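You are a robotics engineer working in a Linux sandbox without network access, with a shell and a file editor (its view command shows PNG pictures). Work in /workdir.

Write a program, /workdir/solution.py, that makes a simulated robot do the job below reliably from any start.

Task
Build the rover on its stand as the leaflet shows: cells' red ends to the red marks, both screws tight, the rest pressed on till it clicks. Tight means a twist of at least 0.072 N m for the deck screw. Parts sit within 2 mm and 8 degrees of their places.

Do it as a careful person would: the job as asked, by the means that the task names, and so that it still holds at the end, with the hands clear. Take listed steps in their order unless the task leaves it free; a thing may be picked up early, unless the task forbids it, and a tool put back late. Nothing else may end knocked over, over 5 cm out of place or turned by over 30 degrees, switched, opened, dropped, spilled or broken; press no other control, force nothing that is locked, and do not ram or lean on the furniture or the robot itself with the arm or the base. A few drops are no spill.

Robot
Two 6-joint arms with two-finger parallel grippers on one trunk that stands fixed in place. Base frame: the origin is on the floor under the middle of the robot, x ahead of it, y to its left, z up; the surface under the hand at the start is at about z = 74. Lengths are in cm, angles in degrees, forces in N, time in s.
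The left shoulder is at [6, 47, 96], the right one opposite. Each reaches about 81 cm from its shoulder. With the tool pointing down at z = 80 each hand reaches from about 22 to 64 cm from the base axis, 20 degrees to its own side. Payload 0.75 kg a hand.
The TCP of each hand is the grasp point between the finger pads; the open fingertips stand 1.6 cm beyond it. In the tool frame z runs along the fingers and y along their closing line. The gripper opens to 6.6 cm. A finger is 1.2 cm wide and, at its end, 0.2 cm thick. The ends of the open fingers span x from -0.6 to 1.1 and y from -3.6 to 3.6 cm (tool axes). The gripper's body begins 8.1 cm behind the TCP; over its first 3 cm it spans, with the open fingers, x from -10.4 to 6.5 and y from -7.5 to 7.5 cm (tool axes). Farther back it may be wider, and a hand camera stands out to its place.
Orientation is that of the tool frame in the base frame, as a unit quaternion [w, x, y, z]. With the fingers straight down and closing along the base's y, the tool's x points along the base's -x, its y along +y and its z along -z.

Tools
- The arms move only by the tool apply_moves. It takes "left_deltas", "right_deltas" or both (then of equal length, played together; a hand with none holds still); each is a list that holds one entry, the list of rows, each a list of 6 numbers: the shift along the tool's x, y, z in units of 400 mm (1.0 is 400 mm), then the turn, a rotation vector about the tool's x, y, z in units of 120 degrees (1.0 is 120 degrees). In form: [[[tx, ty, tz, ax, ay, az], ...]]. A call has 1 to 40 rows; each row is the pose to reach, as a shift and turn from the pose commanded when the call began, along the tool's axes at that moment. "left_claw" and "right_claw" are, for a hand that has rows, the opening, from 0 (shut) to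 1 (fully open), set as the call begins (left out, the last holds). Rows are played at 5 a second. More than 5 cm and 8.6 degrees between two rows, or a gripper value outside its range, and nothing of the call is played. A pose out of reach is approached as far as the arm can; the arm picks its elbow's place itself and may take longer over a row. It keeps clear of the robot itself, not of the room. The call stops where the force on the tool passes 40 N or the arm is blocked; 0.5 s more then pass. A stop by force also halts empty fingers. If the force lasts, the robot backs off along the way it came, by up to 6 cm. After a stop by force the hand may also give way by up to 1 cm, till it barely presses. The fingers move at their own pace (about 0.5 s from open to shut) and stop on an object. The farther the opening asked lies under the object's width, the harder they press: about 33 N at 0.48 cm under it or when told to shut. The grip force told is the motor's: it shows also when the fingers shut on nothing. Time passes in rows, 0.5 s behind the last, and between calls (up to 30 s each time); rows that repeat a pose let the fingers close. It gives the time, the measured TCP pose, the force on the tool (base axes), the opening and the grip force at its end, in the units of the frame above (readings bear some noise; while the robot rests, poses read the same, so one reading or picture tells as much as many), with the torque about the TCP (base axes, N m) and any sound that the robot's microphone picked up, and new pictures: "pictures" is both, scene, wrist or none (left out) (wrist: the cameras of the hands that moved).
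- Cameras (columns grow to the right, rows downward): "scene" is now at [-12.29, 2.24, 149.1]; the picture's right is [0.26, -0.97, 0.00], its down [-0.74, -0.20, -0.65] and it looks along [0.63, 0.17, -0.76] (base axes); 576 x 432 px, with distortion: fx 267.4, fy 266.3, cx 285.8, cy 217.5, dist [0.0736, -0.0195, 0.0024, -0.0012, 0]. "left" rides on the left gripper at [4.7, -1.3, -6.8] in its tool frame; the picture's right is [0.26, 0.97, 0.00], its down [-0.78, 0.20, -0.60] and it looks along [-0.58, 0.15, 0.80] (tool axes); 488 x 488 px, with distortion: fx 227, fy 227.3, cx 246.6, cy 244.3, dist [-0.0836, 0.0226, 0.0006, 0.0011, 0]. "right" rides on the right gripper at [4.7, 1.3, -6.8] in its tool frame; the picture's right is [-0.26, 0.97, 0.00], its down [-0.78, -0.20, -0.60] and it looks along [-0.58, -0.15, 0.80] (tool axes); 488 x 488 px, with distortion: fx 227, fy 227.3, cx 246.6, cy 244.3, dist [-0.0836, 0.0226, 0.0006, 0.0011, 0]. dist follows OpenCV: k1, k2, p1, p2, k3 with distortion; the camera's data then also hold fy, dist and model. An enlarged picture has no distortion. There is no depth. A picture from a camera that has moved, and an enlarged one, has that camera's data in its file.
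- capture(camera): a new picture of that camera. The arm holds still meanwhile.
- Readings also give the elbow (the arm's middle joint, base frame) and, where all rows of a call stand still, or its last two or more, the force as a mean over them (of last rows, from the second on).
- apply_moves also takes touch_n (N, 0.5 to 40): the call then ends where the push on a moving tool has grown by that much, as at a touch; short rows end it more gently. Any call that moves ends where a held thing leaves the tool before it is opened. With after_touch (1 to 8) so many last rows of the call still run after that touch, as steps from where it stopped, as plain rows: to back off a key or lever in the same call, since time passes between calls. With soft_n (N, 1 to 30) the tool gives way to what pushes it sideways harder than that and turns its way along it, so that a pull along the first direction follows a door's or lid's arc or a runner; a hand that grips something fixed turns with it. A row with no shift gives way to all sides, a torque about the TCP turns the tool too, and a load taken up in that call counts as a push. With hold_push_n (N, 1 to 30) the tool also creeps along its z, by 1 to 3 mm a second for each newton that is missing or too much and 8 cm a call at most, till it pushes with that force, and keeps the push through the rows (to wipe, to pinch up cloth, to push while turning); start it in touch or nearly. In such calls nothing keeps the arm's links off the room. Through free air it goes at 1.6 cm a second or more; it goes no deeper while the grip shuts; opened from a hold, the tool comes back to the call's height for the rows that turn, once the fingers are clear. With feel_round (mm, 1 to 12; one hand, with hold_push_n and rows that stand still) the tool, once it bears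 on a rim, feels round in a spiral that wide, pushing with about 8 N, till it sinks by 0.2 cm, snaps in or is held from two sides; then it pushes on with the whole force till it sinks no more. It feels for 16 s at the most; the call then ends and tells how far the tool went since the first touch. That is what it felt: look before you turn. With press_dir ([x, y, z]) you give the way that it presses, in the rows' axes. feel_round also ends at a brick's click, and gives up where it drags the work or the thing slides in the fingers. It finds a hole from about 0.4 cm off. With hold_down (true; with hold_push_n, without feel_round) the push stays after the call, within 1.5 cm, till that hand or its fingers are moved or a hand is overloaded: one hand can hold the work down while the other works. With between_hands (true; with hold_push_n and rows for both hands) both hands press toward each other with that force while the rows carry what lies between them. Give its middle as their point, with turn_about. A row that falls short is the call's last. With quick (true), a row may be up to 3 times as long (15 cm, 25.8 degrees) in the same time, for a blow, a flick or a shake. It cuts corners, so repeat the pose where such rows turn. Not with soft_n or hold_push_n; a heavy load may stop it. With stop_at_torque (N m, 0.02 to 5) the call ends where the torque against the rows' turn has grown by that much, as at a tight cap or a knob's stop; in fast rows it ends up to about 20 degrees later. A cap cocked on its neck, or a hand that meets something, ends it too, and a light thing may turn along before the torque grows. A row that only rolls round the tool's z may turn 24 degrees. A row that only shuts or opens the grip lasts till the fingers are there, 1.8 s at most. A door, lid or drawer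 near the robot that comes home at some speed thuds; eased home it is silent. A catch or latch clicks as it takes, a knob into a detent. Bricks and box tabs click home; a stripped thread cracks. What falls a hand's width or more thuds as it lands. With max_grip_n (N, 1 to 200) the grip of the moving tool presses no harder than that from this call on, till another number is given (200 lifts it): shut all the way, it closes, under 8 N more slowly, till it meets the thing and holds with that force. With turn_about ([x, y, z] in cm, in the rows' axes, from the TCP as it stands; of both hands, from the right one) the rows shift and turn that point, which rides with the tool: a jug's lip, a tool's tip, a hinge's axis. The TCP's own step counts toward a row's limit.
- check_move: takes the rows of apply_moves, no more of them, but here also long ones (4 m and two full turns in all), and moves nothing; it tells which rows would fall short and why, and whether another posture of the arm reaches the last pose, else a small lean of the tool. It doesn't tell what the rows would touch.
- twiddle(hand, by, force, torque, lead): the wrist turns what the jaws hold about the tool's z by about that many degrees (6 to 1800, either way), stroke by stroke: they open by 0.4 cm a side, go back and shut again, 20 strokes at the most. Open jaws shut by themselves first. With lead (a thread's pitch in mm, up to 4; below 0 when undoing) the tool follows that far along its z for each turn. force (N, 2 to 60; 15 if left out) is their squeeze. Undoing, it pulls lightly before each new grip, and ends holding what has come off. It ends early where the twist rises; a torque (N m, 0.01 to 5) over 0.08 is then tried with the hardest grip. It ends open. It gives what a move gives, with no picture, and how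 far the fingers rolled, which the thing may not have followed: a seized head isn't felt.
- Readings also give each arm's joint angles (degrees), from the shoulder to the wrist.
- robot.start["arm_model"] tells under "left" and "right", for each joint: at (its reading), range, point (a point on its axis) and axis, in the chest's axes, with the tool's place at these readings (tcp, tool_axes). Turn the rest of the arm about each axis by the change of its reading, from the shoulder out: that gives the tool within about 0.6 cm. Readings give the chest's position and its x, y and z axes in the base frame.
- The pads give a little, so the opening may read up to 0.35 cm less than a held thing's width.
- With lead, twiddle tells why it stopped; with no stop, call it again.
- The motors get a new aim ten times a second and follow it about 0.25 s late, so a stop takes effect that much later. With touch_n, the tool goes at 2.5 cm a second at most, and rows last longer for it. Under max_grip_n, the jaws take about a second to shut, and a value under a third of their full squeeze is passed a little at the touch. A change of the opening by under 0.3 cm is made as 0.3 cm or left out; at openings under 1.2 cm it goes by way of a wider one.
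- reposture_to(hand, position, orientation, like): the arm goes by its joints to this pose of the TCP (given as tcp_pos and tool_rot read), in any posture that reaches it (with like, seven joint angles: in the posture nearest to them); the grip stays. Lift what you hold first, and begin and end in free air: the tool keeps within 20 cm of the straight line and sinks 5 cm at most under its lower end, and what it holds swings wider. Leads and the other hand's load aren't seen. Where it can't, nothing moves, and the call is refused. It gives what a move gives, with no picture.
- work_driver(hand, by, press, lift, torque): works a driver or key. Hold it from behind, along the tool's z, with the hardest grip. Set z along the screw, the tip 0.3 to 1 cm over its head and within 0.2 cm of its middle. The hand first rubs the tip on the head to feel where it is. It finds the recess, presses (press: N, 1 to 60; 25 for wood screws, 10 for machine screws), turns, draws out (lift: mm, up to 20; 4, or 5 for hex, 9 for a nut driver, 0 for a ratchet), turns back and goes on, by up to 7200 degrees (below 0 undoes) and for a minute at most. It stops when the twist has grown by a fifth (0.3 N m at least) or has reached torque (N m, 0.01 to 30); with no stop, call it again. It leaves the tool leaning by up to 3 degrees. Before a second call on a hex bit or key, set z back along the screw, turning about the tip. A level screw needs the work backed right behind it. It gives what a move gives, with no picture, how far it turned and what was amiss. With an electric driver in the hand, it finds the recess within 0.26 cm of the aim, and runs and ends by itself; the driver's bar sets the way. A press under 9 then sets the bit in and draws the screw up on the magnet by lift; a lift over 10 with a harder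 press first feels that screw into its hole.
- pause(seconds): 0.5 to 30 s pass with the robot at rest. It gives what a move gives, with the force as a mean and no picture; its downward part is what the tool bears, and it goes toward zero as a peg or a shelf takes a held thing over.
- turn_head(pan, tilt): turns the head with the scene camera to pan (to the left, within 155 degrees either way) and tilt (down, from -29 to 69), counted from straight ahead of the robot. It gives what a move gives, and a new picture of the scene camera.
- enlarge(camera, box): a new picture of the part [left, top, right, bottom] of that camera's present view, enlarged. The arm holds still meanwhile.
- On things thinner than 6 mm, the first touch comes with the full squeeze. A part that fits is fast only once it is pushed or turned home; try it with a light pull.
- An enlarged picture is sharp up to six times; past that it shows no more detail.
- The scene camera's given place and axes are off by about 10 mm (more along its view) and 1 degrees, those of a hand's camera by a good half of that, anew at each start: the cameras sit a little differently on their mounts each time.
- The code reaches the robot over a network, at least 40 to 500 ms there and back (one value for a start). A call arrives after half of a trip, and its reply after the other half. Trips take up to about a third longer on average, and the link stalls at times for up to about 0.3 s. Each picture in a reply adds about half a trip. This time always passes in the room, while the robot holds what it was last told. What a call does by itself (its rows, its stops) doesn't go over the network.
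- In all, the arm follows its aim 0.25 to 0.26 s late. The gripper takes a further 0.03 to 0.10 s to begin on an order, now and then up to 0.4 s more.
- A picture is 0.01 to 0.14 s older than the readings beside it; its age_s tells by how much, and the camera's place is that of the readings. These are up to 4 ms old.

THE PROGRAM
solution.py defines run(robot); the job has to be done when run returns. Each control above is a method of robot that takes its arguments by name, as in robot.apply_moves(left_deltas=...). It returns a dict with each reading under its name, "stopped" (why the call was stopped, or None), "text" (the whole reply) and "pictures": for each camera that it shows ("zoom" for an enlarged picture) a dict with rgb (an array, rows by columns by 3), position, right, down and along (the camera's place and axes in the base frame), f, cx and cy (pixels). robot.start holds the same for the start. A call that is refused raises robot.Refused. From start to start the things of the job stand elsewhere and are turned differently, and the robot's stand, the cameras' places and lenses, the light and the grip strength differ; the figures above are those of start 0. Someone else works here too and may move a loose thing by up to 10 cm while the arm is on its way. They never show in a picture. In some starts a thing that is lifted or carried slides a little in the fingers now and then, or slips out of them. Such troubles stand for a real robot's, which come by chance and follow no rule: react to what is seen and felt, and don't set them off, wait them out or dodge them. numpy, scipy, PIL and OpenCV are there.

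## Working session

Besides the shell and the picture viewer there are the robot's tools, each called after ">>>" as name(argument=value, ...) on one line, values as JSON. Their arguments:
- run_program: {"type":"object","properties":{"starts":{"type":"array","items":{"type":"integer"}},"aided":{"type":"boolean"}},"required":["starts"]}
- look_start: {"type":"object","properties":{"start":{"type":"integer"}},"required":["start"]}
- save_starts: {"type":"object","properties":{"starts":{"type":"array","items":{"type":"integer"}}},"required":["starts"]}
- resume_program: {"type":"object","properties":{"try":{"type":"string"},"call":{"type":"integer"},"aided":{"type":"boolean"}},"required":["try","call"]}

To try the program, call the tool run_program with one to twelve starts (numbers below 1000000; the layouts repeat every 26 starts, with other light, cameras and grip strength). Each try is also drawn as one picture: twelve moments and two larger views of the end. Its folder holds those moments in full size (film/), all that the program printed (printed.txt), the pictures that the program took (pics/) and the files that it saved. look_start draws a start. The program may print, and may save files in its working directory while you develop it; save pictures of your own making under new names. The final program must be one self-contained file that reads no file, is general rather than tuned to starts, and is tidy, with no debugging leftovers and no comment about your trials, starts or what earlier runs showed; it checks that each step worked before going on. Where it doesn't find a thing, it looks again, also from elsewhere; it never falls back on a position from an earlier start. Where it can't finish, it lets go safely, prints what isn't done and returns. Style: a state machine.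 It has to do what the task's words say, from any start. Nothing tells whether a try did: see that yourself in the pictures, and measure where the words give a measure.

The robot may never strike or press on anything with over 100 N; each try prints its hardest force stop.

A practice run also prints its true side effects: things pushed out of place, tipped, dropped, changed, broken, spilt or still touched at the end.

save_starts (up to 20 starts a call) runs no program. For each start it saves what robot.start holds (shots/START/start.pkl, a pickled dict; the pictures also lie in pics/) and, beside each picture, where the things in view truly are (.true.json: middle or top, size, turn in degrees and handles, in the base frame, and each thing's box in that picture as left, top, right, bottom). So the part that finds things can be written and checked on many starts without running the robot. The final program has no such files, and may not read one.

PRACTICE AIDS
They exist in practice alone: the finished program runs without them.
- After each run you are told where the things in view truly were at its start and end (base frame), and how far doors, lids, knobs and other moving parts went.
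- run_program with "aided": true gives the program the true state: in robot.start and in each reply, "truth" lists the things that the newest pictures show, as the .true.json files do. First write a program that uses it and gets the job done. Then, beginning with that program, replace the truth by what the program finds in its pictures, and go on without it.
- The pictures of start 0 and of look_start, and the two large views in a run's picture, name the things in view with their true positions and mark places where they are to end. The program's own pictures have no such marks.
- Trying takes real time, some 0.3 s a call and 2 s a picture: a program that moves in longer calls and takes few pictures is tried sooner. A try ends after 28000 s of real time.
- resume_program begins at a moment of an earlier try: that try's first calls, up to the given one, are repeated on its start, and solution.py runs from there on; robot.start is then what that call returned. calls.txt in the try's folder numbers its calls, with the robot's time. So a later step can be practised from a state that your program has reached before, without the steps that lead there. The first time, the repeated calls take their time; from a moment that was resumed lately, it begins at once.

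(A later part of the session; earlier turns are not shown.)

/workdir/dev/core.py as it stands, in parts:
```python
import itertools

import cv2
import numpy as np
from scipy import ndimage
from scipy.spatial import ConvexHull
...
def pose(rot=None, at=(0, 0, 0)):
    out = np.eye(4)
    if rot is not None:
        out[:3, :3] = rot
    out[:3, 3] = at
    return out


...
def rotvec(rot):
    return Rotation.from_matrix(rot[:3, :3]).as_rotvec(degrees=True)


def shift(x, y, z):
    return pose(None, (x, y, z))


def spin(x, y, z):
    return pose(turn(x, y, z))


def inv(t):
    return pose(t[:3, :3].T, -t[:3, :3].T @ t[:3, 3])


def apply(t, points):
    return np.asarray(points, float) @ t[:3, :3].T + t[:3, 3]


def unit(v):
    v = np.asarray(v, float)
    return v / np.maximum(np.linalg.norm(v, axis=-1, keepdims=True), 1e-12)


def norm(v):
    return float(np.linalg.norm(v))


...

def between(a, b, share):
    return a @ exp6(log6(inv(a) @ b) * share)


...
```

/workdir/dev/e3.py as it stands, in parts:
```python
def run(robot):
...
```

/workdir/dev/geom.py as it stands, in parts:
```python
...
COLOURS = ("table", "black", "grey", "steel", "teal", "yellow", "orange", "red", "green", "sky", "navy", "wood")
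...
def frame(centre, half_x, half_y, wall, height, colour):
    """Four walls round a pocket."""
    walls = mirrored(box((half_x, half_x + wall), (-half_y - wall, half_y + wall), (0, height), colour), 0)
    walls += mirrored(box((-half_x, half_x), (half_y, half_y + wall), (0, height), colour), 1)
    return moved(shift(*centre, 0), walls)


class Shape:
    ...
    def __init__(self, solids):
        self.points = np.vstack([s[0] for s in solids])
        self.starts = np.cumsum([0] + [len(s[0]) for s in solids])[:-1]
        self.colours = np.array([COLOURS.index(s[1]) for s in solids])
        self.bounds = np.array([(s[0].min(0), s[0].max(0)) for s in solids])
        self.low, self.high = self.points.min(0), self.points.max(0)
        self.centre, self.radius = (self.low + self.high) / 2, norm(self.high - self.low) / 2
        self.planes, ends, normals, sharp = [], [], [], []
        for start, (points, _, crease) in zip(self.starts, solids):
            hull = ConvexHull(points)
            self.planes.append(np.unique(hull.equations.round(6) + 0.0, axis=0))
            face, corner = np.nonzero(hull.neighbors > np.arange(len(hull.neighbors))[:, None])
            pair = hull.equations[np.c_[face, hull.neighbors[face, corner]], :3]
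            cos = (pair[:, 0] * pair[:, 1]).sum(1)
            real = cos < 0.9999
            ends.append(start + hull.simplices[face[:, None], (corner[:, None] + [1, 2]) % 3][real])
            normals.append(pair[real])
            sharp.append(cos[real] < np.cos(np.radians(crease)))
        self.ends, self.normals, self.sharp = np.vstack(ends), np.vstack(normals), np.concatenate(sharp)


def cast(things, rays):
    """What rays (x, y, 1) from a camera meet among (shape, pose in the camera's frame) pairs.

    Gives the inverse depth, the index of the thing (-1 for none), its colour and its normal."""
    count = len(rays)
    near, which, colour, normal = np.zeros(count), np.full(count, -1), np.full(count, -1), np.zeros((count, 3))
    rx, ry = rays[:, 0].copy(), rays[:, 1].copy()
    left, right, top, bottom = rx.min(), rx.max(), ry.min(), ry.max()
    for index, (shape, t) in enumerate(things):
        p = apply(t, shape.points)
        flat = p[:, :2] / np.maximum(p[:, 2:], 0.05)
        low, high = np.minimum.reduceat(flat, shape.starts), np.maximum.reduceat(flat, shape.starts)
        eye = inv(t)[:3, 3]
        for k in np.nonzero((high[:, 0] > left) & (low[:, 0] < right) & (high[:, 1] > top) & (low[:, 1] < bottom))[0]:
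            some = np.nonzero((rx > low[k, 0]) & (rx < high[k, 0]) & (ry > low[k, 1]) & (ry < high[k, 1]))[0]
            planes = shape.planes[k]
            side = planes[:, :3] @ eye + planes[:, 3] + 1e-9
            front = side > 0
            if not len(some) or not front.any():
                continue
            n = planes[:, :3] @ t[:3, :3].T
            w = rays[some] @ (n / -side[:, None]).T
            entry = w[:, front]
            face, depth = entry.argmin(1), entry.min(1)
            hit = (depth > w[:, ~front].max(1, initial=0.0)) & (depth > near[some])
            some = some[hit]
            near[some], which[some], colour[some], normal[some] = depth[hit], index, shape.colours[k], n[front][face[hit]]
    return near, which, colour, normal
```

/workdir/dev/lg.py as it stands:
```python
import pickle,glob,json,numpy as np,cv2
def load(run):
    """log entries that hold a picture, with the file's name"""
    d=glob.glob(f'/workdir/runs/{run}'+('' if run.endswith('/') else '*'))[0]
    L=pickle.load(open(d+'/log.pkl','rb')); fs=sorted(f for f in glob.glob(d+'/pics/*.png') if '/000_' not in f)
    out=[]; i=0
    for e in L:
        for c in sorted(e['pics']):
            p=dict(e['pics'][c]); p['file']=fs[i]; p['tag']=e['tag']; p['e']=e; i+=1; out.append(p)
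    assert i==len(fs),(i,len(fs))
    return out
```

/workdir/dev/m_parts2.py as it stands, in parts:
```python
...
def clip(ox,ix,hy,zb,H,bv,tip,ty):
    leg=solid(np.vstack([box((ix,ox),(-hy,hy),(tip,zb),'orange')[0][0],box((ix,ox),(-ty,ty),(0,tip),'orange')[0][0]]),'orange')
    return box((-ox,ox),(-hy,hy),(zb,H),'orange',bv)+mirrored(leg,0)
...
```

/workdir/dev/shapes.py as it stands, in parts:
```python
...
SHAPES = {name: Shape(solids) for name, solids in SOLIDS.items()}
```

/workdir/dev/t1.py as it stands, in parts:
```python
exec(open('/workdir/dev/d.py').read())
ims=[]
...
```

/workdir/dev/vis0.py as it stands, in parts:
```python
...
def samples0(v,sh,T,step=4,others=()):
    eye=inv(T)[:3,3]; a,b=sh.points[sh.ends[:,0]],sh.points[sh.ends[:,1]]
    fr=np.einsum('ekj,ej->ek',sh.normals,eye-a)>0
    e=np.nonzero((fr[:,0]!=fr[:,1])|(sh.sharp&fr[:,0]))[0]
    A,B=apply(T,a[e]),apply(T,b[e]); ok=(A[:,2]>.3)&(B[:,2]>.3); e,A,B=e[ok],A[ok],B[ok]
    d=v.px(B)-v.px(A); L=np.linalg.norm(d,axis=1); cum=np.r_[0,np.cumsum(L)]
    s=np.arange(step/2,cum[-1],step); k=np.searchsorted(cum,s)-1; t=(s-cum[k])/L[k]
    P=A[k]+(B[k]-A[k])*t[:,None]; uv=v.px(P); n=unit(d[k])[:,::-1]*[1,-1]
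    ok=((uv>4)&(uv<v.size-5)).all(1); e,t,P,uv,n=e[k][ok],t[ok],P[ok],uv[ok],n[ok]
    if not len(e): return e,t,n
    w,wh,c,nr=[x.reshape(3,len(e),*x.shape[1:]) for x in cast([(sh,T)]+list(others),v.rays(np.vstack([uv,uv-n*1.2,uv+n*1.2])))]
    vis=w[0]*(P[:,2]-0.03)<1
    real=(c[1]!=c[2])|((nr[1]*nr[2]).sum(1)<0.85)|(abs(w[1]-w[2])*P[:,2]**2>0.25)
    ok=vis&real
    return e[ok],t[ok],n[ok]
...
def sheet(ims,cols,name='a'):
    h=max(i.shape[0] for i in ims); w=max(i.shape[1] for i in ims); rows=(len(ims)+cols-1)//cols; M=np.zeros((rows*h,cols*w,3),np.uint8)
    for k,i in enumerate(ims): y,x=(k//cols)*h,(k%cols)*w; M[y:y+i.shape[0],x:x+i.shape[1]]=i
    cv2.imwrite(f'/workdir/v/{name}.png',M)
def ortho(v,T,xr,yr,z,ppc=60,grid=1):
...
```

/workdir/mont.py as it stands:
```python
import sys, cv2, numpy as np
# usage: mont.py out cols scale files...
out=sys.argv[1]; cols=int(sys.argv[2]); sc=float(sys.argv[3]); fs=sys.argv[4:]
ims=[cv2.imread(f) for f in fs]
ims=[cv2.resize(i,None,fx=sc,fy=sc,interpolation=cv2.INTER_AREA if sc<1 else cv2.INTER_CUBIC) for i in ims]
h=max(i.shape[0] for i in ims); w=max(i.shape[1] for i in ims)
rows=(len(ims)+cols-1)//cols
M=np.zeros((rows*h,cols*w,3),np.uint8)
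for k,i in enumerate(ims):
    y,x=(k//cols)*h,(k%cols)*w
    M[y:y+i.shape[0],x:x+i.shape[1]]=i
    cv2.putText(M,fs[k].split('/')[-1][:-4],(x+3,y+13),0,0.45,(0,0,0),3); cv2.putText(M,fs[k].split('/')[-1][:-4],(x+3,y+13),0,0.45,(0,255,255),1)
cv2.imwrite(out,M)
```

View /workdir/v/b.png

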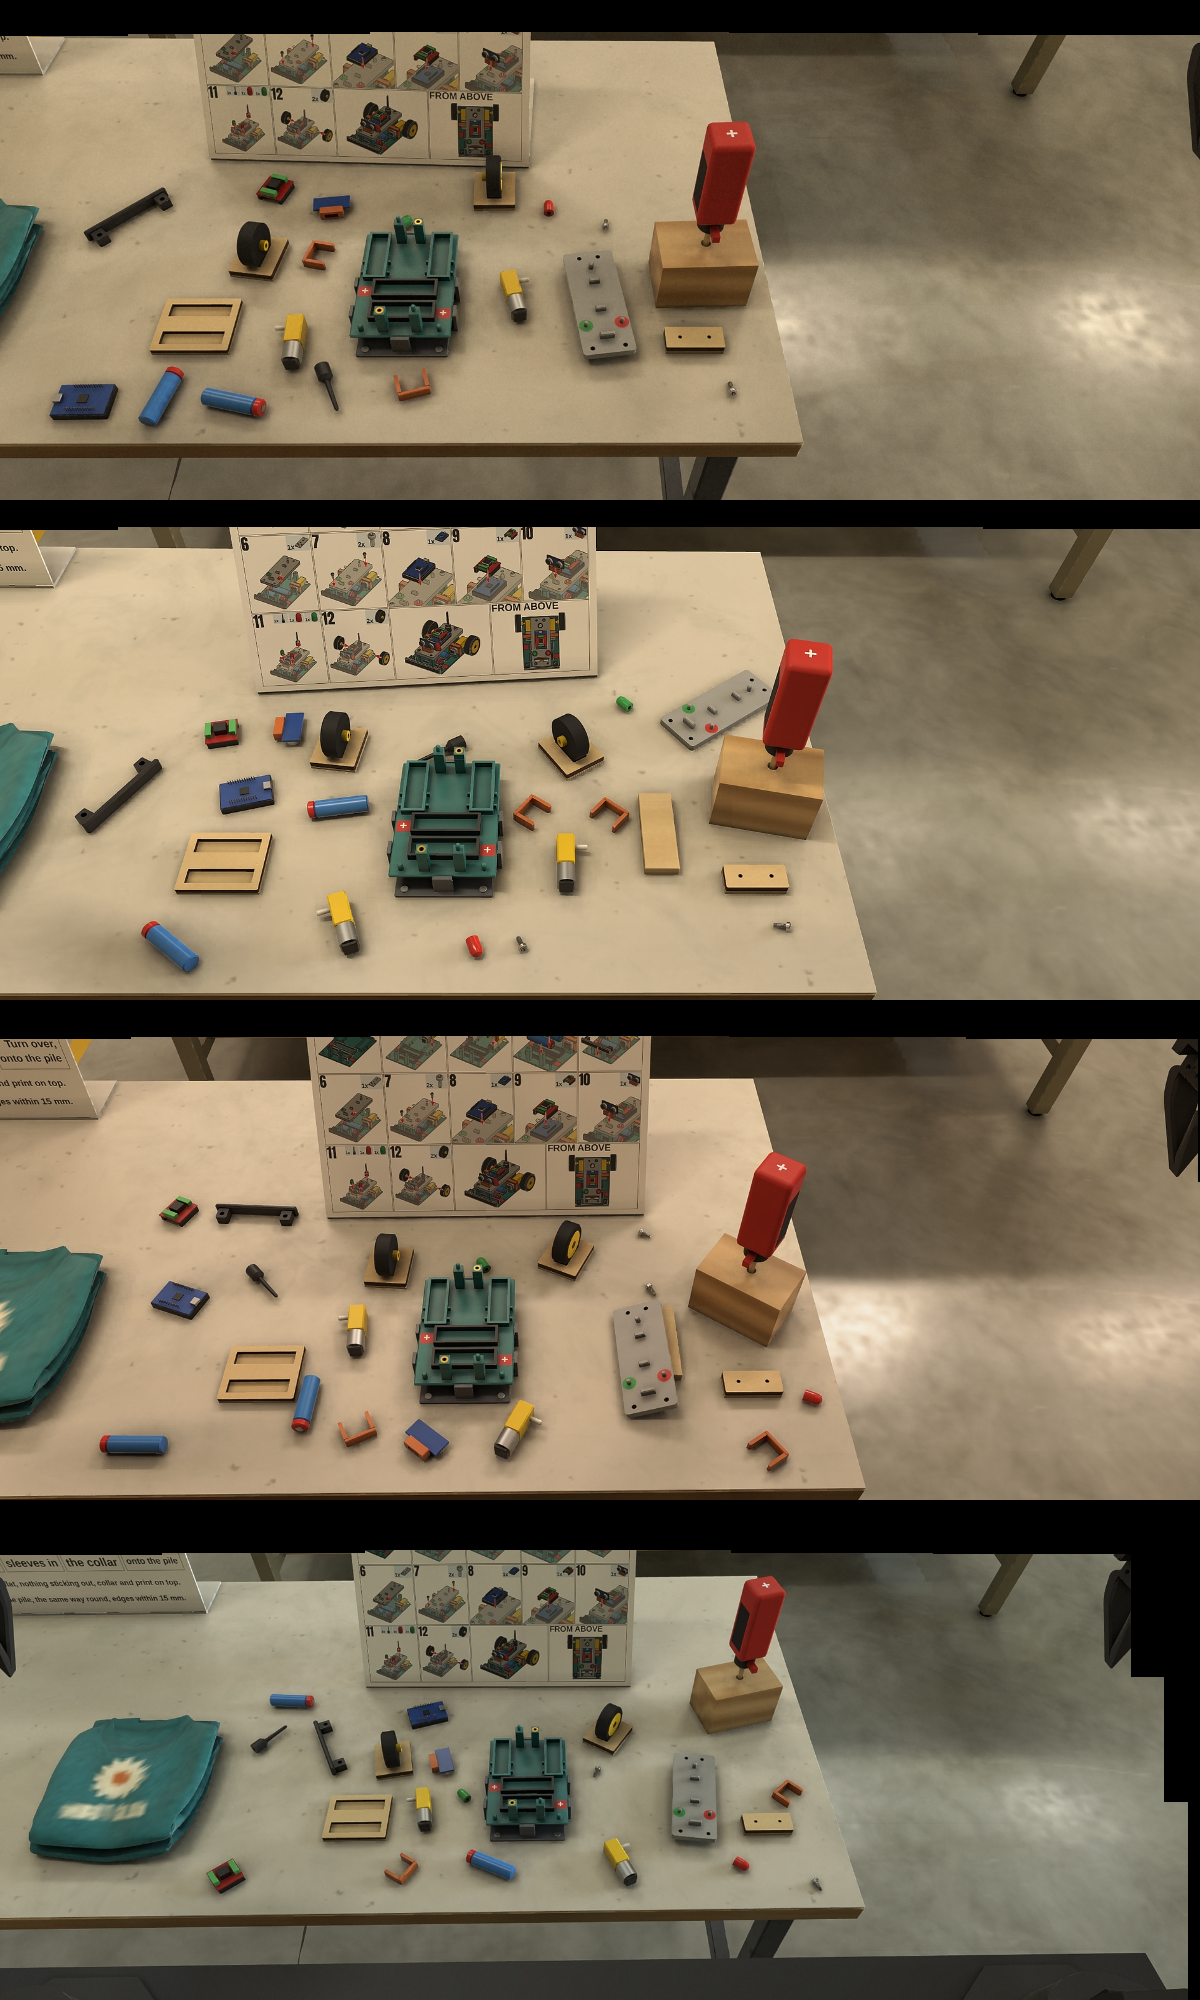

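View /workdir/v/c.png

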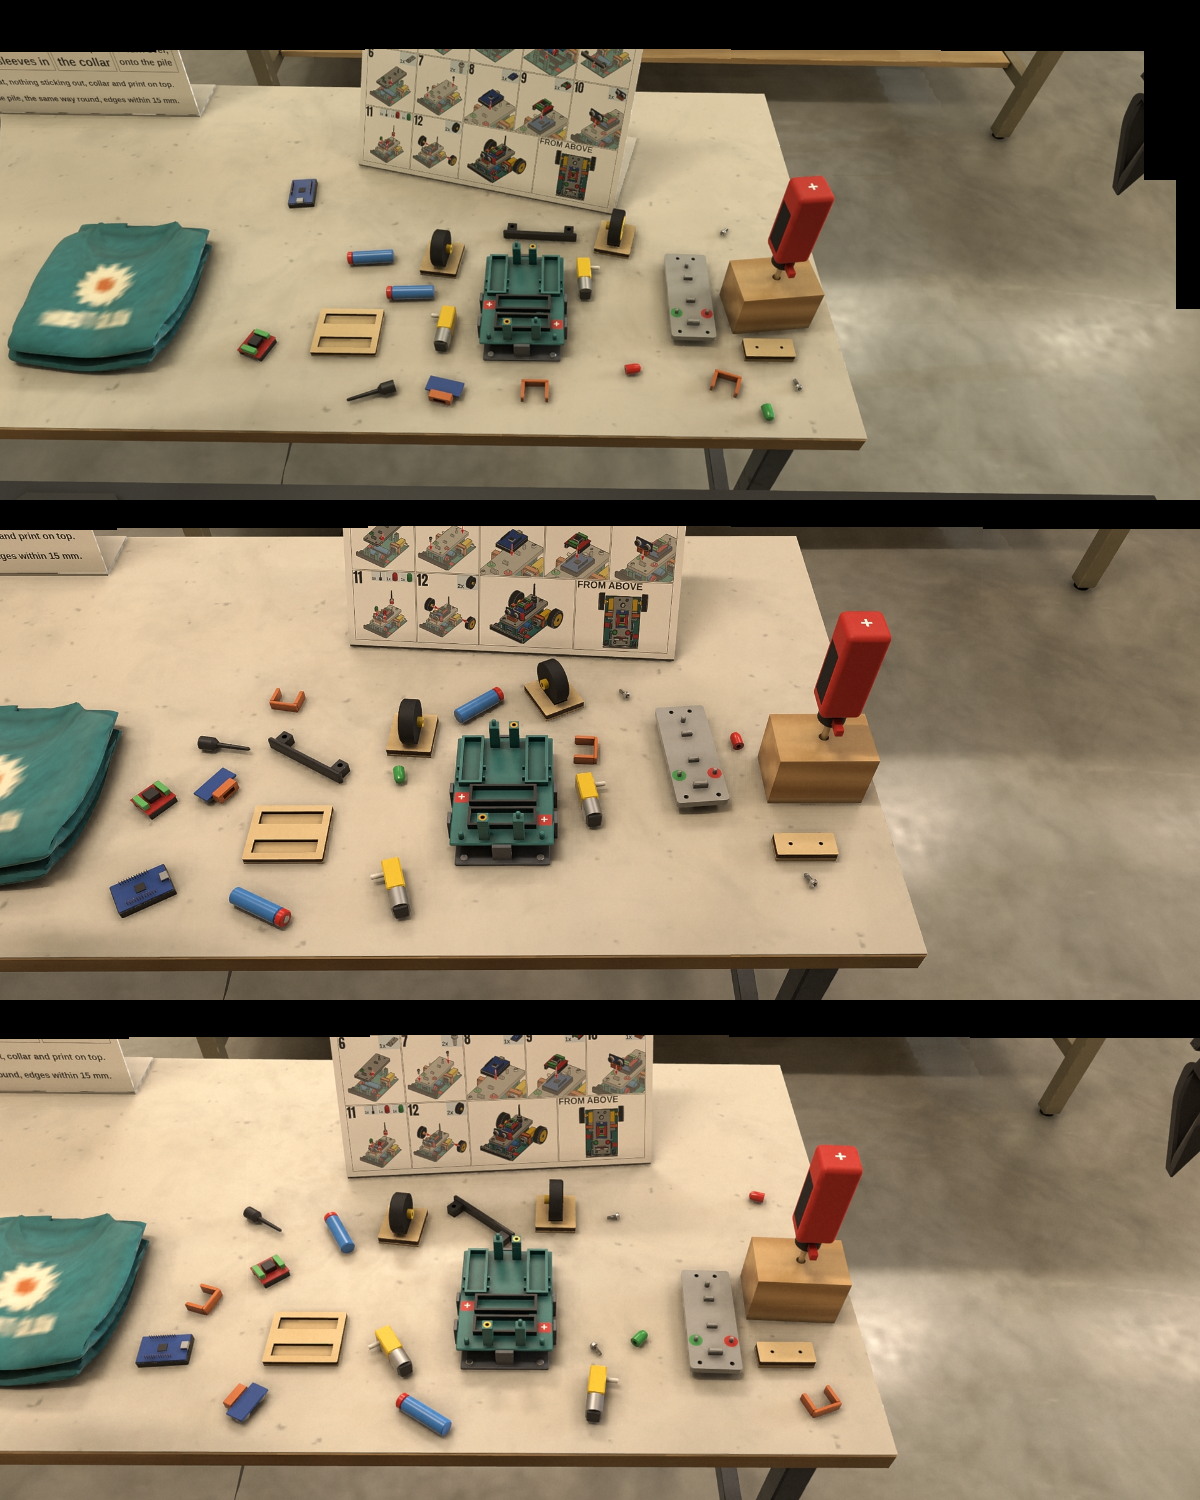

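```bash
cd /workdir; python3 - <<'EOF'
import sys,subprocess; sys.path.insert(0,'dev')
from lg import load
fs=[p['file'] for p in load('004') if p['tag']=='grip']+[p['file'] for p in load('007') if p['tag'] in('finger',)][:6]+[p['file'] for p in load('007') if p['tag'] in('own',)]
subprocess.run(['python3','mont.py','v/a.png','4','0.7']+fs)
import pickle,numpy as np
L=pickle.load(open('runs/007_start0/log.pkl','rb'))
e=L[3]; print({k:v for k,v in e.items() if k not in('cmd','read','pics')})
EOF
cat dev/e3.py
```

```text
{'stopped': None, 'text': "time_s: 12.9\nleft_tcp_pos: [28.78, 1.29, 104.61]\nleft_tool_rot: [-0.002, 0.763, 0.646, 0.003]\nleft_wrist_force: [-7.7, 16.4, -8.0]\nleft_torque: [-0.09, -0.09, 0.03]\nleft_gripper_width: 6.6\nleft_gripper_force: 0.1\nleft_joint angles: [63.6, 35.1, 0.0, 40.4, -0.3, 104.7, -36.0]\nleft_elbow: [15.8, 27.2, 117.1]\nright_tcp_pos: [30.12, 0.3, 88.85]\nright_tool_rot: [0.502, -0.425, 0.697, 0.285]\nright_wrist_force: [1.0, -0.4, 2.9]\nright_torque: [-0.17, 0.13, 0.05]\nright_gripper_width: 6.6\nright_gripper_force: 0.0\nright_joint angles: [64.1, 24.9, 0.0, 122.3, -175.1, 37.9, 175.4]\nright_elbow: [13.89, -30.8, 120.7]\nleft joints allow a turn about the tool's z of: [130.0, -210.0]\nchest position: [-0.0, 0.01, 95.99]\nchest axes: [[1.0, 0.0, 0.0], [0.0, 1.0, 0.0], [0.0, 0.0, 1.0]]\nhead pan, tilt: [14.9, 49.7]", 'time_s': 12.9, 'left_tcp_pos': [28.78, 1.29, 104.61], 'left_tool_rot': [-0.002, 0.763, 0.646, 0.003], 'left_wrist_force': [-7.7, 16.4, -8.0], 'left_torque': [-0.09, -0.09, 0.03], 'left_gripper_width': 6.6, 'left_gripper_force': 0.1, 'left_joint angles': [63.6, 35.1, 0.0, 40.4, -0.3, 104.7, -36.0], 'left_elbow': [15.8, 27.2, 117.1], 'right_tcp_pos': [30.12, 0.3, 88.85], 'right_tool_rot': [0.502, -0.425, 0.697, 0.285],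 'right_wrist_force': [1.0, -0.4, 2.9], 'right_torque': [-0.17, 0.13, 0.05], 'right_gripper_width': 6.6, 'right_gripper_force': 0.0, 'right_joint angles': [64.1, 24.9, 0.0, 122.3, -175.1, 37.9, 175.4], 'right_elbow': [13.89, -30.8, 120.7], "left joints allow a turn about the tool's z of": [130.0, -210.0], 'chest position': [-0.0, 0.01, 95.99], 'chest axes': [[1.0, 0.0, 0.0], [0.0, 1.0, 0.0], [0.0, 0.0, 1.0]], 'head pan, tilt': [14.9, 49.7], 'n': 4, 'tag': '', 'wall': 1798348501.0415, 'cam': None}
def run(robot):
    x=X(robot)
    x.jgo('left',pose(DOWN,[30,35,112]))
    P=np.array([30,0,88.]); az=62
    def R(roll): return turn(0,0,az)@turn(0,110,0)@turn(0,0,roll)
    x.jgo('right',pose(R(0),P+[0,0,8])); x.go('right',pose(R(0),P))
    C=P-R(0)[:,2]*2
    x.jgo('left',x.aim('left',C,ori(-100,0),24,up=18))
    for roll in(0,45,90,135,-45,-90,-135):
        x.jgo('right',pose(R(roll),P)); x.zoom('left',C,2.8,'finger')
    x.jgo('right',pose(R(0),P))
    x.jgo('left',pose(DOWN,[30,35,112]))
    x.jgo('right',pose(DOWN,[25,-45,108]))
    x.jgo('left',pose(ori(-40),[25,25,95]))
    for c in(1,.6,.3,0):
        x.go('left',x.cmd['left'],hold=4,claw=c); x.zoom('left',rpose(x.r,'left')[:3,3],1.6,'own'); print(c,x.r['left_gripper_width'])
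    x.go('left',x.cmd['left'],hold=4,claw=1)
    T=pose(ori(-40),[38,13,86]); x.jgo('left',T); C=[38,13,77]
    x.zoom('left',C,2,'step')
    for ax in range(3):
        for sg in[1]*7+[-1]*7:
            T=shift(*(np.eye(3)[ax]*.1*sg))@T; x.go('left',T); x.zoom('left',C,2,'step')
    for k in range(3): x.rec(robot.pause(seconds=1)); x.zoom('left',C,2,'step')
    x.save()
```

View /workdir/v/a.png

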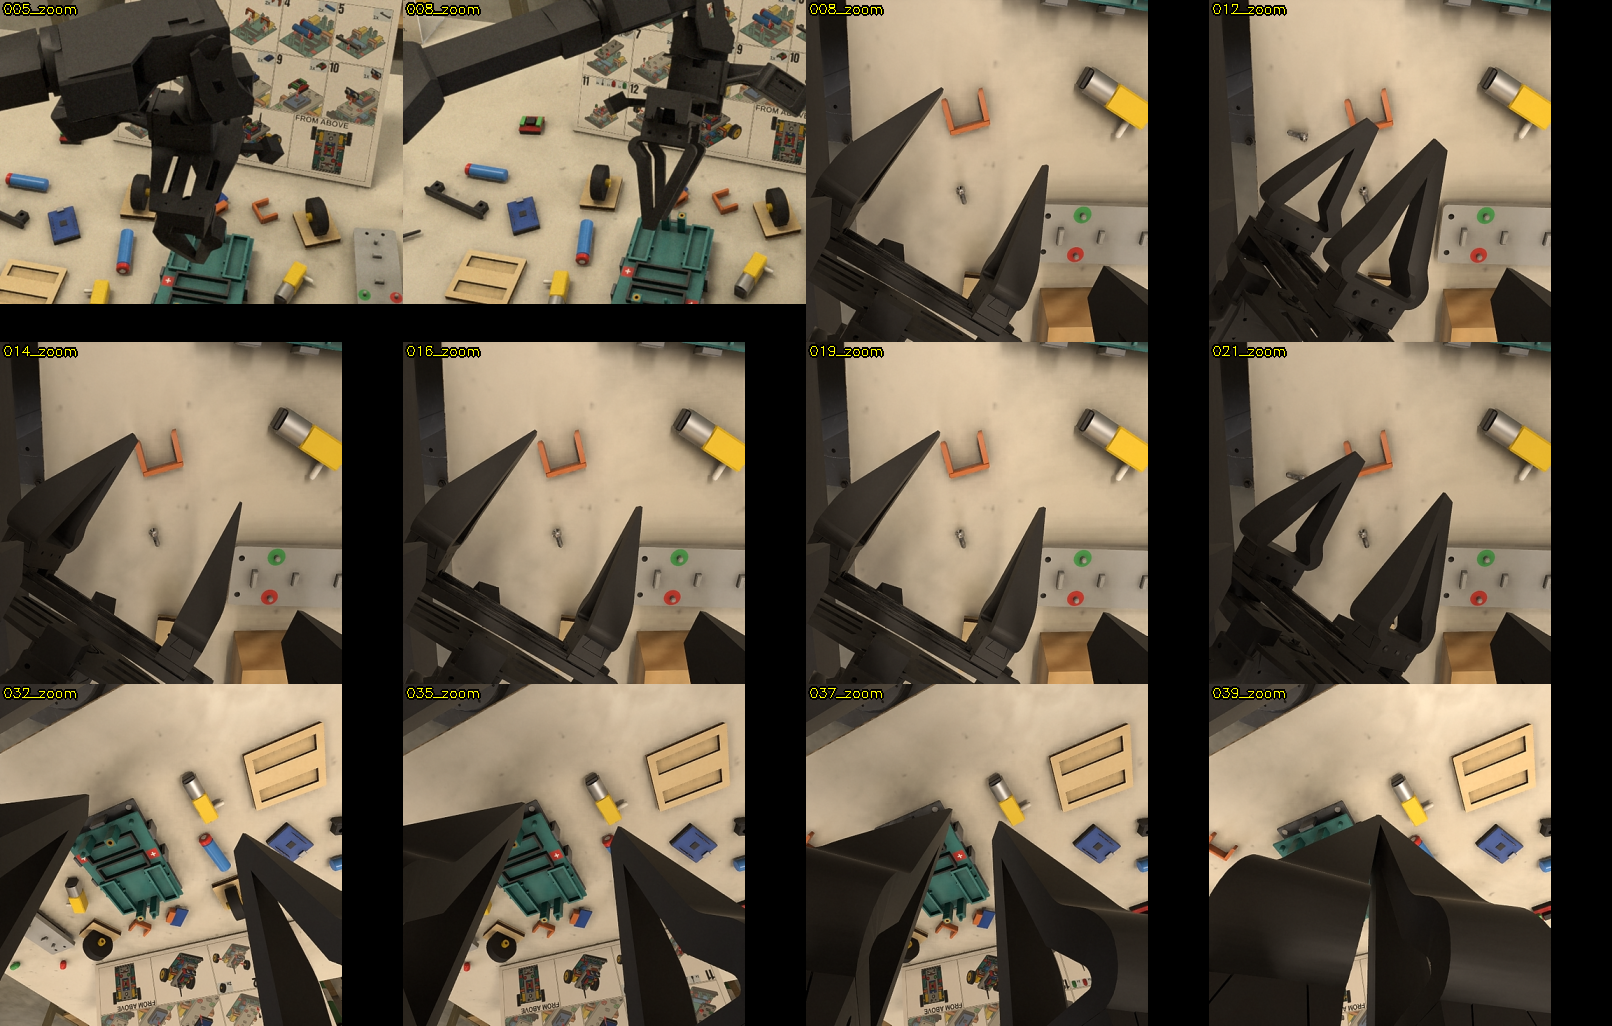

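```bash
cd /workdir; mkdir -p src; cp dev/core.py src/a_core.py; cp dev/geom.py src/b_geom.py; cp dev/shapes.py src/c_shapes.py
python3 - <<'EOF'
import re
p='/workdir/src/a_core.py'; s=open(p).read()
s=s.replace("import itertools\n\nimport cv2\nimport numpy as np\n","import functools\nimport heapq\nimport itertools\n\nimport cv2\nimport numpy as np\nfrom numpy.lib.stride_tricks import sliding_window_view\n")
s=s.replace('''def between(a, b, share):''','''def nudged(t, point, step):
    """The pose after a step in the outer frame's axes, turned about a point."""
    return shift(*(point + step[:3])) @ spin(*step[3:]) @ shift(*-point) @ t


def step_to(a, b, point):
    """The step from pose a to pose b, as seen at a point that is given in their own frame."""
    return np.r_[apply(b, point) - apply(a, point), rotvec(b[:3, :3] @ a[:3, :3].T)]


def between(a, b, share):''')
open(p,'w').write(s)
p='/workdir/src/b_geom.py'; s=open(p).read()
s=s.replace('''np.vstack(normals), np.concatenate(sharp)
''','''np.vstack(normals), np.concatenate(sharp)

    @functools.cached_property
    def field(self):
        """The signed distance on a grid round the shape: its origin, its pitch and its values."""
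        pitch = np.maximum((self.high - self.low) / 130, 0.1)
        origin, reach = self.low - 0.8, 3.0
        values = np.full(np.ceil((self.high - self.low + 1.6) / pitch).astype(int) + 1, reach, np.float32)
        for (low, high), planes in zip(self.bounds, self.planes):
            first = np.maximum((low - reach - origin) / pitch, 0).astype(int)
            last = np.minimum((high + reach - origin) / pitch + 2, values.shape).astype(int)
            axes = np.ix_(*[np.float32(origin[k] + pitch[k] * np.arange(first[k], last[k])) for k in range(3)])
            out = np.sqrt(sum(np.maximum(np.maximum(np.float32(low[k]) - a, a - np.float32(high[k])), 0) ** 2
                              for k, a in enumerate(axes)))
            out[out == 0] = -reach
            for a, b, c, d in planes.astype(np.float32):
                np.maximum(out, a * axes[0] + b * axes[1] + d + c * axes[2], out=out)
            block = values[tuple(map(slice, first, last))]
            np.minimum(block, out, out=block)
        return origin, pitch, values

    def distance(self, points):
        """The signed distance of points (n, 3) from the shape, or a little less."""
        origin, pitch, values = self.field
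        within = np.clip(points, self.low - 0.8, self.high + 0.8)
        near = ndimage.map_coordinates(values, ((within - origin) / pitch).T, order=1, mode="nearest")
        beyond = np.linalg.norm(points - within, axis=1)
        boxed = np.linalg.norm(points - np.clip(points, self.low, self.high), axis=1)
        return np.where(beyond > 0, np.maximum(np.hypot(near, beyond), boxed), near)
''')
open(p,'w').write(s)
EOF
cat > src/d_vision.py <<'EOF'


# ---------------------------------------------------------------- vision

TINTS = np.array([  # for each of COLOURS: hue and its leeway, least and most saturation, least and most value
    (0, 999, -1, 0.13, 0.5, 9), (0, 999, -1, 0.2, -1, 0.36), (219, 50, 0.04, 0.2, 0.45, 1.0),
    (0, 999, -1, 0.2, 0.25, 0.75), (188, 14, 0.18, 1, -1, 9), (47, 8, 0.42, 1, -1, 9), (19, 7, 0.3, 1, -1, 9),
    (-2, 9, 0.33, 1, -1, 9), (130, 25, 0.25, 1, -1, 9), (214, 9, 0.33, 1, 0.4, 9), (227, 11, 0.22, 1, -1, 0.85),
    (33, 10, 0.16, 0.45, 0.3, 9)], np.float32)
TABLE, BLACK = COLOURS.index("table"), COLOURS.index("black")
DIRECTIONS = 8


def ramp(x):
    return np.clip(x, 0, 1)


def tones(image):
    """Hue, saturation and value; the saturation of dark pixels is played down."""
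    hsv = cv2.cvtColor(np.maximum(image, 0), cv2.COLOR_RGB2HSV)
    hsv[..., 1] *= hsv[..., 2] * 1.15 / (hsv[..., 2] + 0.15)
    return hsv


def likeness(hsv, colour):
    """How well tones match a colour (or an array of colours), from 0 to 1."""
    hue, leeway, s0, s1, v0, v1 = np.moveaxis(TINTS[colour], -1, 0)
    h, s, v = np.moveaxis(hsv, -1, 0)
    return (ramp(2 - abs((h - hue + 180) % 360 - 180) / leeway) * ramp(1 + (s - s0) / np.clip(s0 / 2, 0.02, 0.12))
            * ramp(1 + (s1 - s) / 0.1) * ramp(1 + np.minimum(v - v0, v1 - v) / 0.18))


def table_tint(rgb):
    """The colour cast of a picture in which the table is the main bright thing."""
    px = rgb[::3, ::3].reshape(-1, 3).astype(float)
    px = px[px.max(1) < 252] if (px.max(1) < 252).any() else px
    px = px[px.sum(1) >= np.percentile(px.sum(1), 60)] + 1
    px /= px.mean(1, keepdims=True)
    tint = np.median(px, axis=0)
    for width in (0.08, 0.04, 0.03):
        tint = np.average(px, axis=0, weights=np.exp(-((px - tint) ** 2).sum(1) / width ** 2) + 1e-9)
    return tint


def balanced(rgb, tint):
    """A picture in which the well-lit table is white."""
    image = rgb.astype(np.float32) / np.float32(tint)
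    px = image[::4, ::4].reshape(-1, 3)
    value = px.max(1)
    plain = value[(value - px.min(1) < 0.15 * value) & (value > 90)]
    return image / np.float32(np.percentile(plain, 80) if len(plain) > 0.02 * len(px) else 200)


class View:
    """A picture without distortion, and where its camera is taken to be."""

    def __init__(self, image, focal, centre, eye):
        self.image, self.focal, self.centre, self.eye = image, focal, np.array(centre, float), eye
        self.size = np.array(image.shape[1::-1])

    def flat(self, points):
        """The pixels of points in the camera's frame."""
        return points[..., :2] / np.maximum(points[..., 2:], 0.05) * self.focal + self.centre

    def pixels(self, points):
        return self.flat(apply(inv(self.eye), points))

    def rays(self, pixels):
        return np.c_[(pixels - self.centre) / self.focal, np.ones(len(pixels))]

    def ground(self, pixels, height):
        """The points at a height that pixels show."""
        rays = self.rays(pixels) @ self.eye[:3, :3].T
        return self.eye[:3, 3] + rays * (height - self.eye[2, 3]) / np.minimum(rays[:, 2:], -1e-3)

    def scale(self, point):
        """Pixels to the centimetre at a point."""
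        return self.focal / max(apply(inv(self.eye), point)[2], 2.0)

    def within(self, pixels, margin=0):
        return ((pixels >= margin) & (pixels <= self.size - 1 - margin)).all(-1)

    def patch(self, low, high, scale):
        """A part of the picture at a smaller scale, or None if next to nothing of it is there."""
        low, high = np.clip(low, 0, self.size).astype(int), np.clip(high, 0, self.size).astype(int)
        if (high - low).min() * scale < 12:
            return None
        image = self.image[low[1]:high[1], low[0]:high[0]]
        if scale < 1:
            image = cv2.resize(image, None, fx=scale, fy=scale, interpolation=cv2.INTER_AREA)
        return View(image, self.focal * scale, (self.centre - low + 0.5) * scale - 0.5, self.eye)

    def render(self, things, stride=1):
        """Inverse depth, index and colour of (shape, pose) pairs at every so many pixels."""
        grid = np.dstack(np.meshgrid(*[np.arange(0, n, stride) for n in self.size]))
        found = cast([(shape, inv(self.eye) @ t) for shape, t in things], self.rays(grid.reshape(-1, 2)))
        return [layer.reshape(grid.shape[:2]) for layer in found[:3]]

    def cover(self, things):
        """Notes the things that may hide, or lie behind, what is looked for."""
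        self.stride = max(1, round(np.sqrt(self.size.prod()) / 130))
        near, _, self.behind = self.render(things, self.stride)
        self.front = ndimage.maximum_filter(near, 3)

    def covering(self, pixels):
        at = np.minimum(np.clip(pixels / self.stride + 0.5, 0, None).astype(int), np.array(self.front.shape[::-1]) - 1)
        return self.front[at[:, 1], at[:, 0]], self.behind[at[:, 1], at[:, 0]]

    @functools.cached_property
    def smooth(self):
        return cv2.GaussianBlur(np.sqrt(np.maximum(self.image, 0) + 0.05), (0, 0), 0.8)

    @functools.cached_property
    def hsv(self):
        return tones(cv2.GaussianBlur(self.image, (0, 0), 0.7))

    def layers(self, margin):
        """Maps of the colours, and of edges by their direction, with a margin round them."""
        gx, gy = (cv2.Sobel(self.smooth, -1, dx, 1 - dx) / 8 for dx in (1, 0))
        xx, xy, yy = (gx * gx).sum(2), (gx * gy).sum(2), (gy * gy).sum(2)
        total = xx + yy + 0.0008
        along = cv2.GaussianBlur(np.dstack([(xx - yy) / total, 2 * xy / total]), (0, 0), 1.0)
        maps = [likeness(self.hsv, k) for k in range(len(COLOURS))]
        maps += [along @ np.float32([np.cos(a), np.sin(a)]) for a in np.arange(DIRECTIONS) * 2 * np.pi / DIRECTIONS]
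        return np.pad(np.float32(maps), ((0, 0), (margin, margin), (margin, margin)))


class Sketch:
    """What a view should show of a shape at a pose: points on its edges and on its faces."""

    def __init__(self, view, shape, t, edges=150, faces=200):
        local = inv(view.eye) @ t
        a, b = shape.points[shape.ends[:, 0]], shape.points[shape.ends[:, 1]]
        facing = np.einsum("ekj,ej->ek", shape.normals, inv(local)[:3, 3] - a) > 0
        drawn = (facing[:, 0] != facing[:, 1]) | (shape.sharp & facing[:, 0])
        a, b = a[drawn], b[drawn]
        pa, pb = apply(local, a), apply(local, b)
        ua, ub = view.flat(pa), view.flat(pb)
        length = np.linalg.norm(ub - ua, axis=1) * (np.minimum(pa[:, 2], pb[:, 2]) > 1) + 1e-6
        length = np.minimum(length, view.size.max())
        total = np.cumsum(length)
        marks = np.arange(1, max(total[-1], 2), max(2.0, total[-1] / (2.5 * edges)))
        k = np.minimum(np.searchsorted(total, marks), len(total) - 1)
        points = b[k] + (a[k] - b[k]) * ((total[k] - marks) / length[k])[:, None]
        seen = apply(local, points)
        at, normal = view.flat(seen), unit((ub - ua)[k])[:, ::-1] * [1, -1]
        corners = np.clip(view.flat(apply(local, shape.points)), 0, view.size - 1)
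        low, high = corners.min(0), corners.max(0)
        spots = low + (high - low) * (np.arange(faces)[:, None] * [0.754878, 0.569840] % 1)
        n = len(at)
        near, _, colour, face = cast([(shape, local)],
                                     view.rays(np.vstack([at, at - 1.2 * normal, at + 1.2 * normal, spots])))
        depth, sides, across = near[:3 * n].reshape(3, n), colour[n:3 * n].reshape(2, n), face[n:3 * n].reshape(2, n, 3)
        real = (depth[0] * (seen[:, 2] - 0.03) < 1) & (sides.max(0) >= 0) & (
            (sides[0] != sides[1]) | ((across[0] * across[1]).sum(1) < 0.85)
            | (abs(depth[1] - depth[2]) * seen[:, 2] ** 2 > 0.25 + 4 * seen[:, 2] / view.focal))
        front, behind = view.covering(at)
        keep = real & view.within(at, 3) & (front * (seen[:, 2] - 0.25) < 1)
        keep &= (sides.min(0) >= 0) | (behind != BLACK) | (sides.max(0) != BLACK)
        flip = sides[0] < 0
        normal[flip], sides[:, flip] = -normal[flip], sides[::-1, flip]
        self.share = keep.sum() / max(real.sum(), 1)
        self.points, self.at, self.normal = points[keep], at[keep], normal[keep]
        self.inner, self.outer, self.behind = sides[0, keep], sides[1, keep], behind[keep]
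        keep = (colour[3 * n:] >= 0) & (view.covering(spots)[0] < near[3 * n:])
        self.spots, self.colours = spots[keep], colour[3 * n:][keep]
        weights = np.bincount(self.colours)[self.colours] ** -0.5
        self.weights = weights / max(weights.sum(), 1e-9)

    def slide(self, windows):
        """The best score, and its shift, as the sketch slides over the windows of a view's layers."""
        if len(self.at) < 8 or len(self.spots) < 4:
            return -9.0, np.zeros(2)
        radius = windows.shape[-1] // 2
        rim = (self.outer < 0) & (self.behind != self.inner)
        way = np.round(np.arctan2(self.normal[:, 1], self.normal[:, 0]) / np.pi * DIRECTIONS).astype(int) % DIRECTIONS
        at = np.round(np.vstack([self.at, self.spots, (self.at + 2.5 * self.normal)[rim]])).astype(int)
        layer = np.r_[len(COLOURS) + way, self.colours, self.inner[rim]]
        weight = np.r_[np.full(len(way), 1 / len(way)), self.weights, np.full(rim.sum(), -0.6 / max(rim.sum(), 1))]
        at = np.clip(at, 0, np.array(windows.shape[2:0:-1]) - 1)
        score = np.tensordot(np.float32(weight), windows[layer, at[:, 1], at[:, 0]], 1)
        best = np.unravel_index(score.argmax(), score.shape)
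        return float(score[best]), np.array(best[::-1], float) - radius

    def match(self, view, at, radius):
        """For each edge point, how far along its normal the picture's edge lies, and how clear it is."""
        steps = np.arange(-radius - 3, radius + 3.01, 0.5)
        line = at[:, None] + self.normal[:, None] * steps[:, None]
        side = 1.2 * self.normal[:, None, ::-1] * [1, -1]
        profile = sum(cv2.remap(view.smooth, np.float32(line + k * side), None, cv2.INTER_CUBIC,
                                borderMode=cv2.BORDER_REPLICATE) for k in (-1, 0, 1)) / 3
        slope = np.linalg.norm(profile[:, 2:] - profile[:, :-2], axis=2)[:, 4:-4]
        hsv = tones(profile ** 2 - 0.05)
        inner, outer = (likeness(hsv, np.maximum(c, 0)[:, None]) for c in (self.inner, self.outer))
        lead = inner - outer * (self.outer >= 0)[:, None]
        agree = np.where((self.inner == self.outer)[:, None], np.minimum(inner[:, 2:-10], inner[:, 10:-2]),
                         ramp(lead[:, 2:-10] - lead[:, 10:-2]))
        peak = (slope[:, 1:-1] >= slope[:, :-2]) & (slope[:, 1:-1] >= slope[:, 2:])
        score = peak * np.minimum(slope[:, 1:-1], 0.08) ** 0.7 * (0.4 + agree) * np.exp(-(steps[6:-6] / radius) ** 2)
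        k, rows = score.argmax(1), np.arange(len(at))
        before, top, after = (slope[rows, k + d] for d in range(3))
        offset = steps[6:-6][k] + 0.25 * np.clip((before - after) / np.minimum(before - 2 * top + after, -1e-6), -1, 1)
        return offset, ramp((top - 0.008) / 0.03) * (score.max(1) > 0)


class Fit:
    """A pose found in a view, with a score from 0 to 1 and the information about a step at the shape's centre."""

    def __init__(self, t, score, information, share):
        self.pose, self.score, self.information, self.share = t, score, information, share


def pixel_rates(view, points, centre):
    """How the pixels of points move with a step about a centre: (n, 2, 6)."""
    seen = apply(inv(view.eye), points)
    rates = np.zeros((len(seen), 2, 3))
    rates[:, 0, 0] = rates[:, 1, 1] = 1
    rates[:, :, 2] = -seen[:, :2] / seen[:, 2:]
    rates = (rates * (view.focal / seen[:, 2, None, None])) @ view.eye[:3, :3].T
    return np.concatenate([rates, np.radians(np.cross((points - centre)[:, None], rates))], axis=2)


def refine(view, shape, t, expected, prior, radii, edges):
    """Draws a pose onto the picture's edges; the prior is the information about the expected pose."""
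    for radius in radii:
        sketch = Sketch(view, shape, t, edges)
        if len(sketch.at) < 10 or not len(sketch.spots):
            return None
        centre = apply(t, shape.centre)
        offset, clear = sketch.match(view, sketch.at, radius)
        rates = np.einsum("nk,nkj->nj", sketch.normal, pixel_rates(view, apply(t, sketch.points), centre))
        pull, step = prior @ step_to(t, expected, shape.centre), np.zeros(6)
        for width in (radius, radius / 2, radius / 3, radius / 3):
            weight = clear / (1 + ((offset - rates @ step) / width) ** 2) ** 2 * min(1, 60 / len(clear)) / radius
            information = rates.T @ (rates * weight[:, None])
            step = np.linalg.solve(information + prior, rates.T @ (weight * offset) + pull)
        t = nudged(t, centre, step)
    counts = np.where(sketch.inner == sketch.outer, 0.4, 1.0)
    on_edges = np.average(np.sqrt(clear) * np.exp(-((offset - rates @ step) / 1.2) ** 2), weights=counts)
    spots = np.round(sketch.spots).astype(int)
    in_colour = sketch.weights @ likeness(view.hsv[spots[:, 1], spots[:, 0]], sketch.colours)
    away = step_to(t, expected, shape.centre)
    return Fit(t, float(np.sqrt(on_edges * in_colour) - 0.005 * away @ prior @ away), information, sketch.share)


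def locate(view, shape, guesses, reach, spread, others=(), tries=3):
    """The best fit of a shape within a reach (cm) of some guessed poses, or None.

    The spread is the uncertainty of a guess: six deviations, or their covariance."""
    spread = np.diag(np.square(spread)) if np.ndim(spread) == 1 else spread
    prior, centre = np.linalg.inv(spread), apply(guesses[0], shape.centre)
    scale = view.scale(centre)
    corners = np.vstack([view.pixels(apply(t, shape.points[::3])) for t in guesses])
    low, high = corners.min(0) - (reach + 0.3) * scale - 6, corners.max(0) + (reach + 0.3) * scale + 6
    shrink = min(1.0, max(7.0, 22 / shape.radius, 7 / reach) / scale)
    coarse, fine = view.patch(low, high, shrink), view.patch(low, high, 1.0)
    if coarse is None:
        return None
    coarse.cover(others)
    radius = int(np.ceil(reach * scale * shrink))
    windows = sliding_window_view(coarse.layers(radius), (2 * radius + 1,) * 2, axis=(1, 2))
    edges = int(np.clip(12 * len(shape.planes), 100, 500))
    slides = [Sketch(coarse, shape, t, edges // 2).slide(windows) for t in guesses]
    fits = []
    for k in np.argsort([-score for score, _ in slides])[:tries]:
        if slides[k][0] < max(0.25, 0.8 * max(score for score, _ in slides)):
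            break
        centre = apply(guesses[k], shape.centre)
        rates = pixel_rates(coarse, centre[None], centre)[0]
        t = nudged(guesses[k], centre, spread @ rates.T @ np.linalg.solve(rates @ spread @ rates.T, slides[k][1]))
        fit = refine(coarse, shape, t, guesses[k], prior, (3, 2, 1.5), edges)
        if fit:
            fits.append((fit, guesses[k]))
    if not fits:
        return None
    fine.cover(others)
    best = max(fit.score for fit, _ in fits)
    radii = (5, 3, 2, 1.5) if shrink < 0.3 else (3, 2, 1.5) if shrink < 0.7 else (1.5, 1.5)
    fits = [refine(fine, shape, fit.pose, guess, prior, radii, 2 * edges) for fit, guess in fits if fit.score > best - 0.1]
    return max(filter(None, fits), key=lambda fit: fit.score, default=None)
EOF
cat > dev/s.py <<'EOF'
import sys,glob,time,json,pickle; sys.path.insert(0,'/workdir/dev')
from lg import load
for _f in sorted(glob.glob('/workdir/src/*.py')): exec(compile(open(_f).read(),_f,'exec'))
np.set_printoptions(suppress=True,precision=2,linewidth=200)
def camT(p): return pose(np.c_[p['right'],p['down'],p['along']],p['position'])
def rpose(r,h):
    q=r[h+'_tool_rot']; return pose(Rotation.from_quat([q[1],q[2],q[3],q[0]]).as_matrix(),r[h+'_tcp_pos'])
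def rgb(p): return cv2.imread(p['file'])[...,::-1]
def show(v,g=.8): return np.ascontiguousarray((np.clip(v.image/1.15,0,1)**g*255).astype(np.uint8)[...,::-1])
def draw(im,v,shape,t,k=1,col=(255,0,255),others=()):
    v.cover(others); s=Sketch(v,shape,t,600)
    for u in (s.at+.5)*k-.5: cv2.circle(im,tuple(np.round(u*8).astype(int)),4,col,-1,cv2.LINE_AA,3)
    return im
def crop(v,shape,t,size=300,others=(),text='',pad=12):
    c=v.pixels(apply(t,shape.points)); p=v.patch(c.min(0)-pad,c.max(0)+pad,1.); k=size/max(p.size)
    im=draw(cv2.resize(show(p),None,fx=k,fy=k,interpolation=cv2.INTER_CUBIC),p,shape,t,k,others=others)
    cv2.putText(im,text,(2,12),0,.45,(255,0,0),1); return im
def sheet(ims,cols,name='a'):
    h=max(i.shape[0] for i in ims); w=max(i.shape[1] for i in ims); rows=(len(ims)+cols-1)//cols; M=np.zeros((rows*h,cols*w,3),np.uint8)
    for k,i in enumerate(ims): y,x=(k//cols)*h,(k%cols)*w; M[y:y+i.shape[0],x:x+i.shape[1]]=i
    cv2.imwrite(f'/workdir/v/{name}.png',M)
EOF
cat > dev/t2.py <<'EOF'
exec(open('/workdir/dev/s.py').read())
L=load('004'); ims=[]
for p in [p for p in L if p['tag']=='chassis'][:12]:
    im=rgb(p); v=View(balanced(im,table_tint(im)),p['f'],(p['cx']-.5,p['cy']-.5),camT(p))
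    t0=time.time(); G=shift(37.6,13.1,77)@spin(0,0,-91.5)
    f=locate(v,SHAPES['chassis'],[G@shift(0,0,z) for z in(-1,0,1)],2.,[1,1,1,2,2,2],tries=2)
    print(f.score,time.time()-t0,step_to(G,f.pose,np.zeros(3)),np.sqrt(np.diag(np.linalg.inv(f.information))))
    ims.append(crop(v,SHAPES['chassis'],f.pose,400))
sheet(ims,4)
EOF
python3 dev/t2.py
```

```text
0.7820527786321785 0.10775446891784668 [ 0.41 -0.07 -1.07 -0.74 -0.38 -0.23] [0.05 0.05 0.15 1.14 1.32 0.37]
0.8398778492542159 0.1071019172668457 [ 0.25 -0.11 -0.82 -1.29 -0.8  -0.19] [0.02 0.02 0.06 0.47 0.45 0.14]
0.6451800521298143 0.1134331226348877 [ 0.25 -0.12 -0.82 -1.43 -0.8  -0.21] [0.01 0.01 0.03 0.26 0.26 0.09]
0.8611792244909187 0.09348249435424805 [ 0.25 -0.13 -0.82 -1.41 -0.78 -0.18] [0.02 0.02 0.04 0.34 0.37 0.17]
0.7495810138572409 0.10190272331237793 [-0.02  0.01 -1.51 -0.26 -0.84  0.26] [0.06 0.05 0.12 1.53 1.54 0.37]
0.883385576881208 0.10662364959716797 [-0.04 -0.04 -1.27 -1.73 -0.75  0.6 ] [0.02 0.02 0.05 0.56 0.54 0.16]
0.8469156845595327 0.10717535018920898 [-0.04 -0.05 -1.26 -1.93 -0.94  0.6 ] [0.01 0.01 0.04 0.37 0.38 0.11]
0.5997932823274761 0.08519482612609863 [ 0.03  0.01 -0.76  0.14 -0.23  0.48] [0.03 0.03 0.07 0.5  0.77 0.23]
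0.7477737749156447 0.1106863021850586 [-0.25 -0.18 -1.24 -1.16 -0.76 -0.27] [0.06 0.04 0.11 1.12 1.33 0.44]
0.8254943276776778 0.1294419765472412 [-0.39 -0.1  -0.93 -1.35 -0.51 -0.25] [0.02 0.02 0.05 0.46 0.57 0.16]
0.3596311398424918 0.10444998741149902 [-0.4  -0.22 -1.01  0.44 -0.19 -0.06] [0.02 0.02 0.05 0.59 0.71 0.16]
0.881614290042838 0.07999539375305176 [-0.39 -0.1  -0.95 -1.44 -0.6  -0.23] [0.01 0.02 0.05 0.27 0.42 0.17]
```

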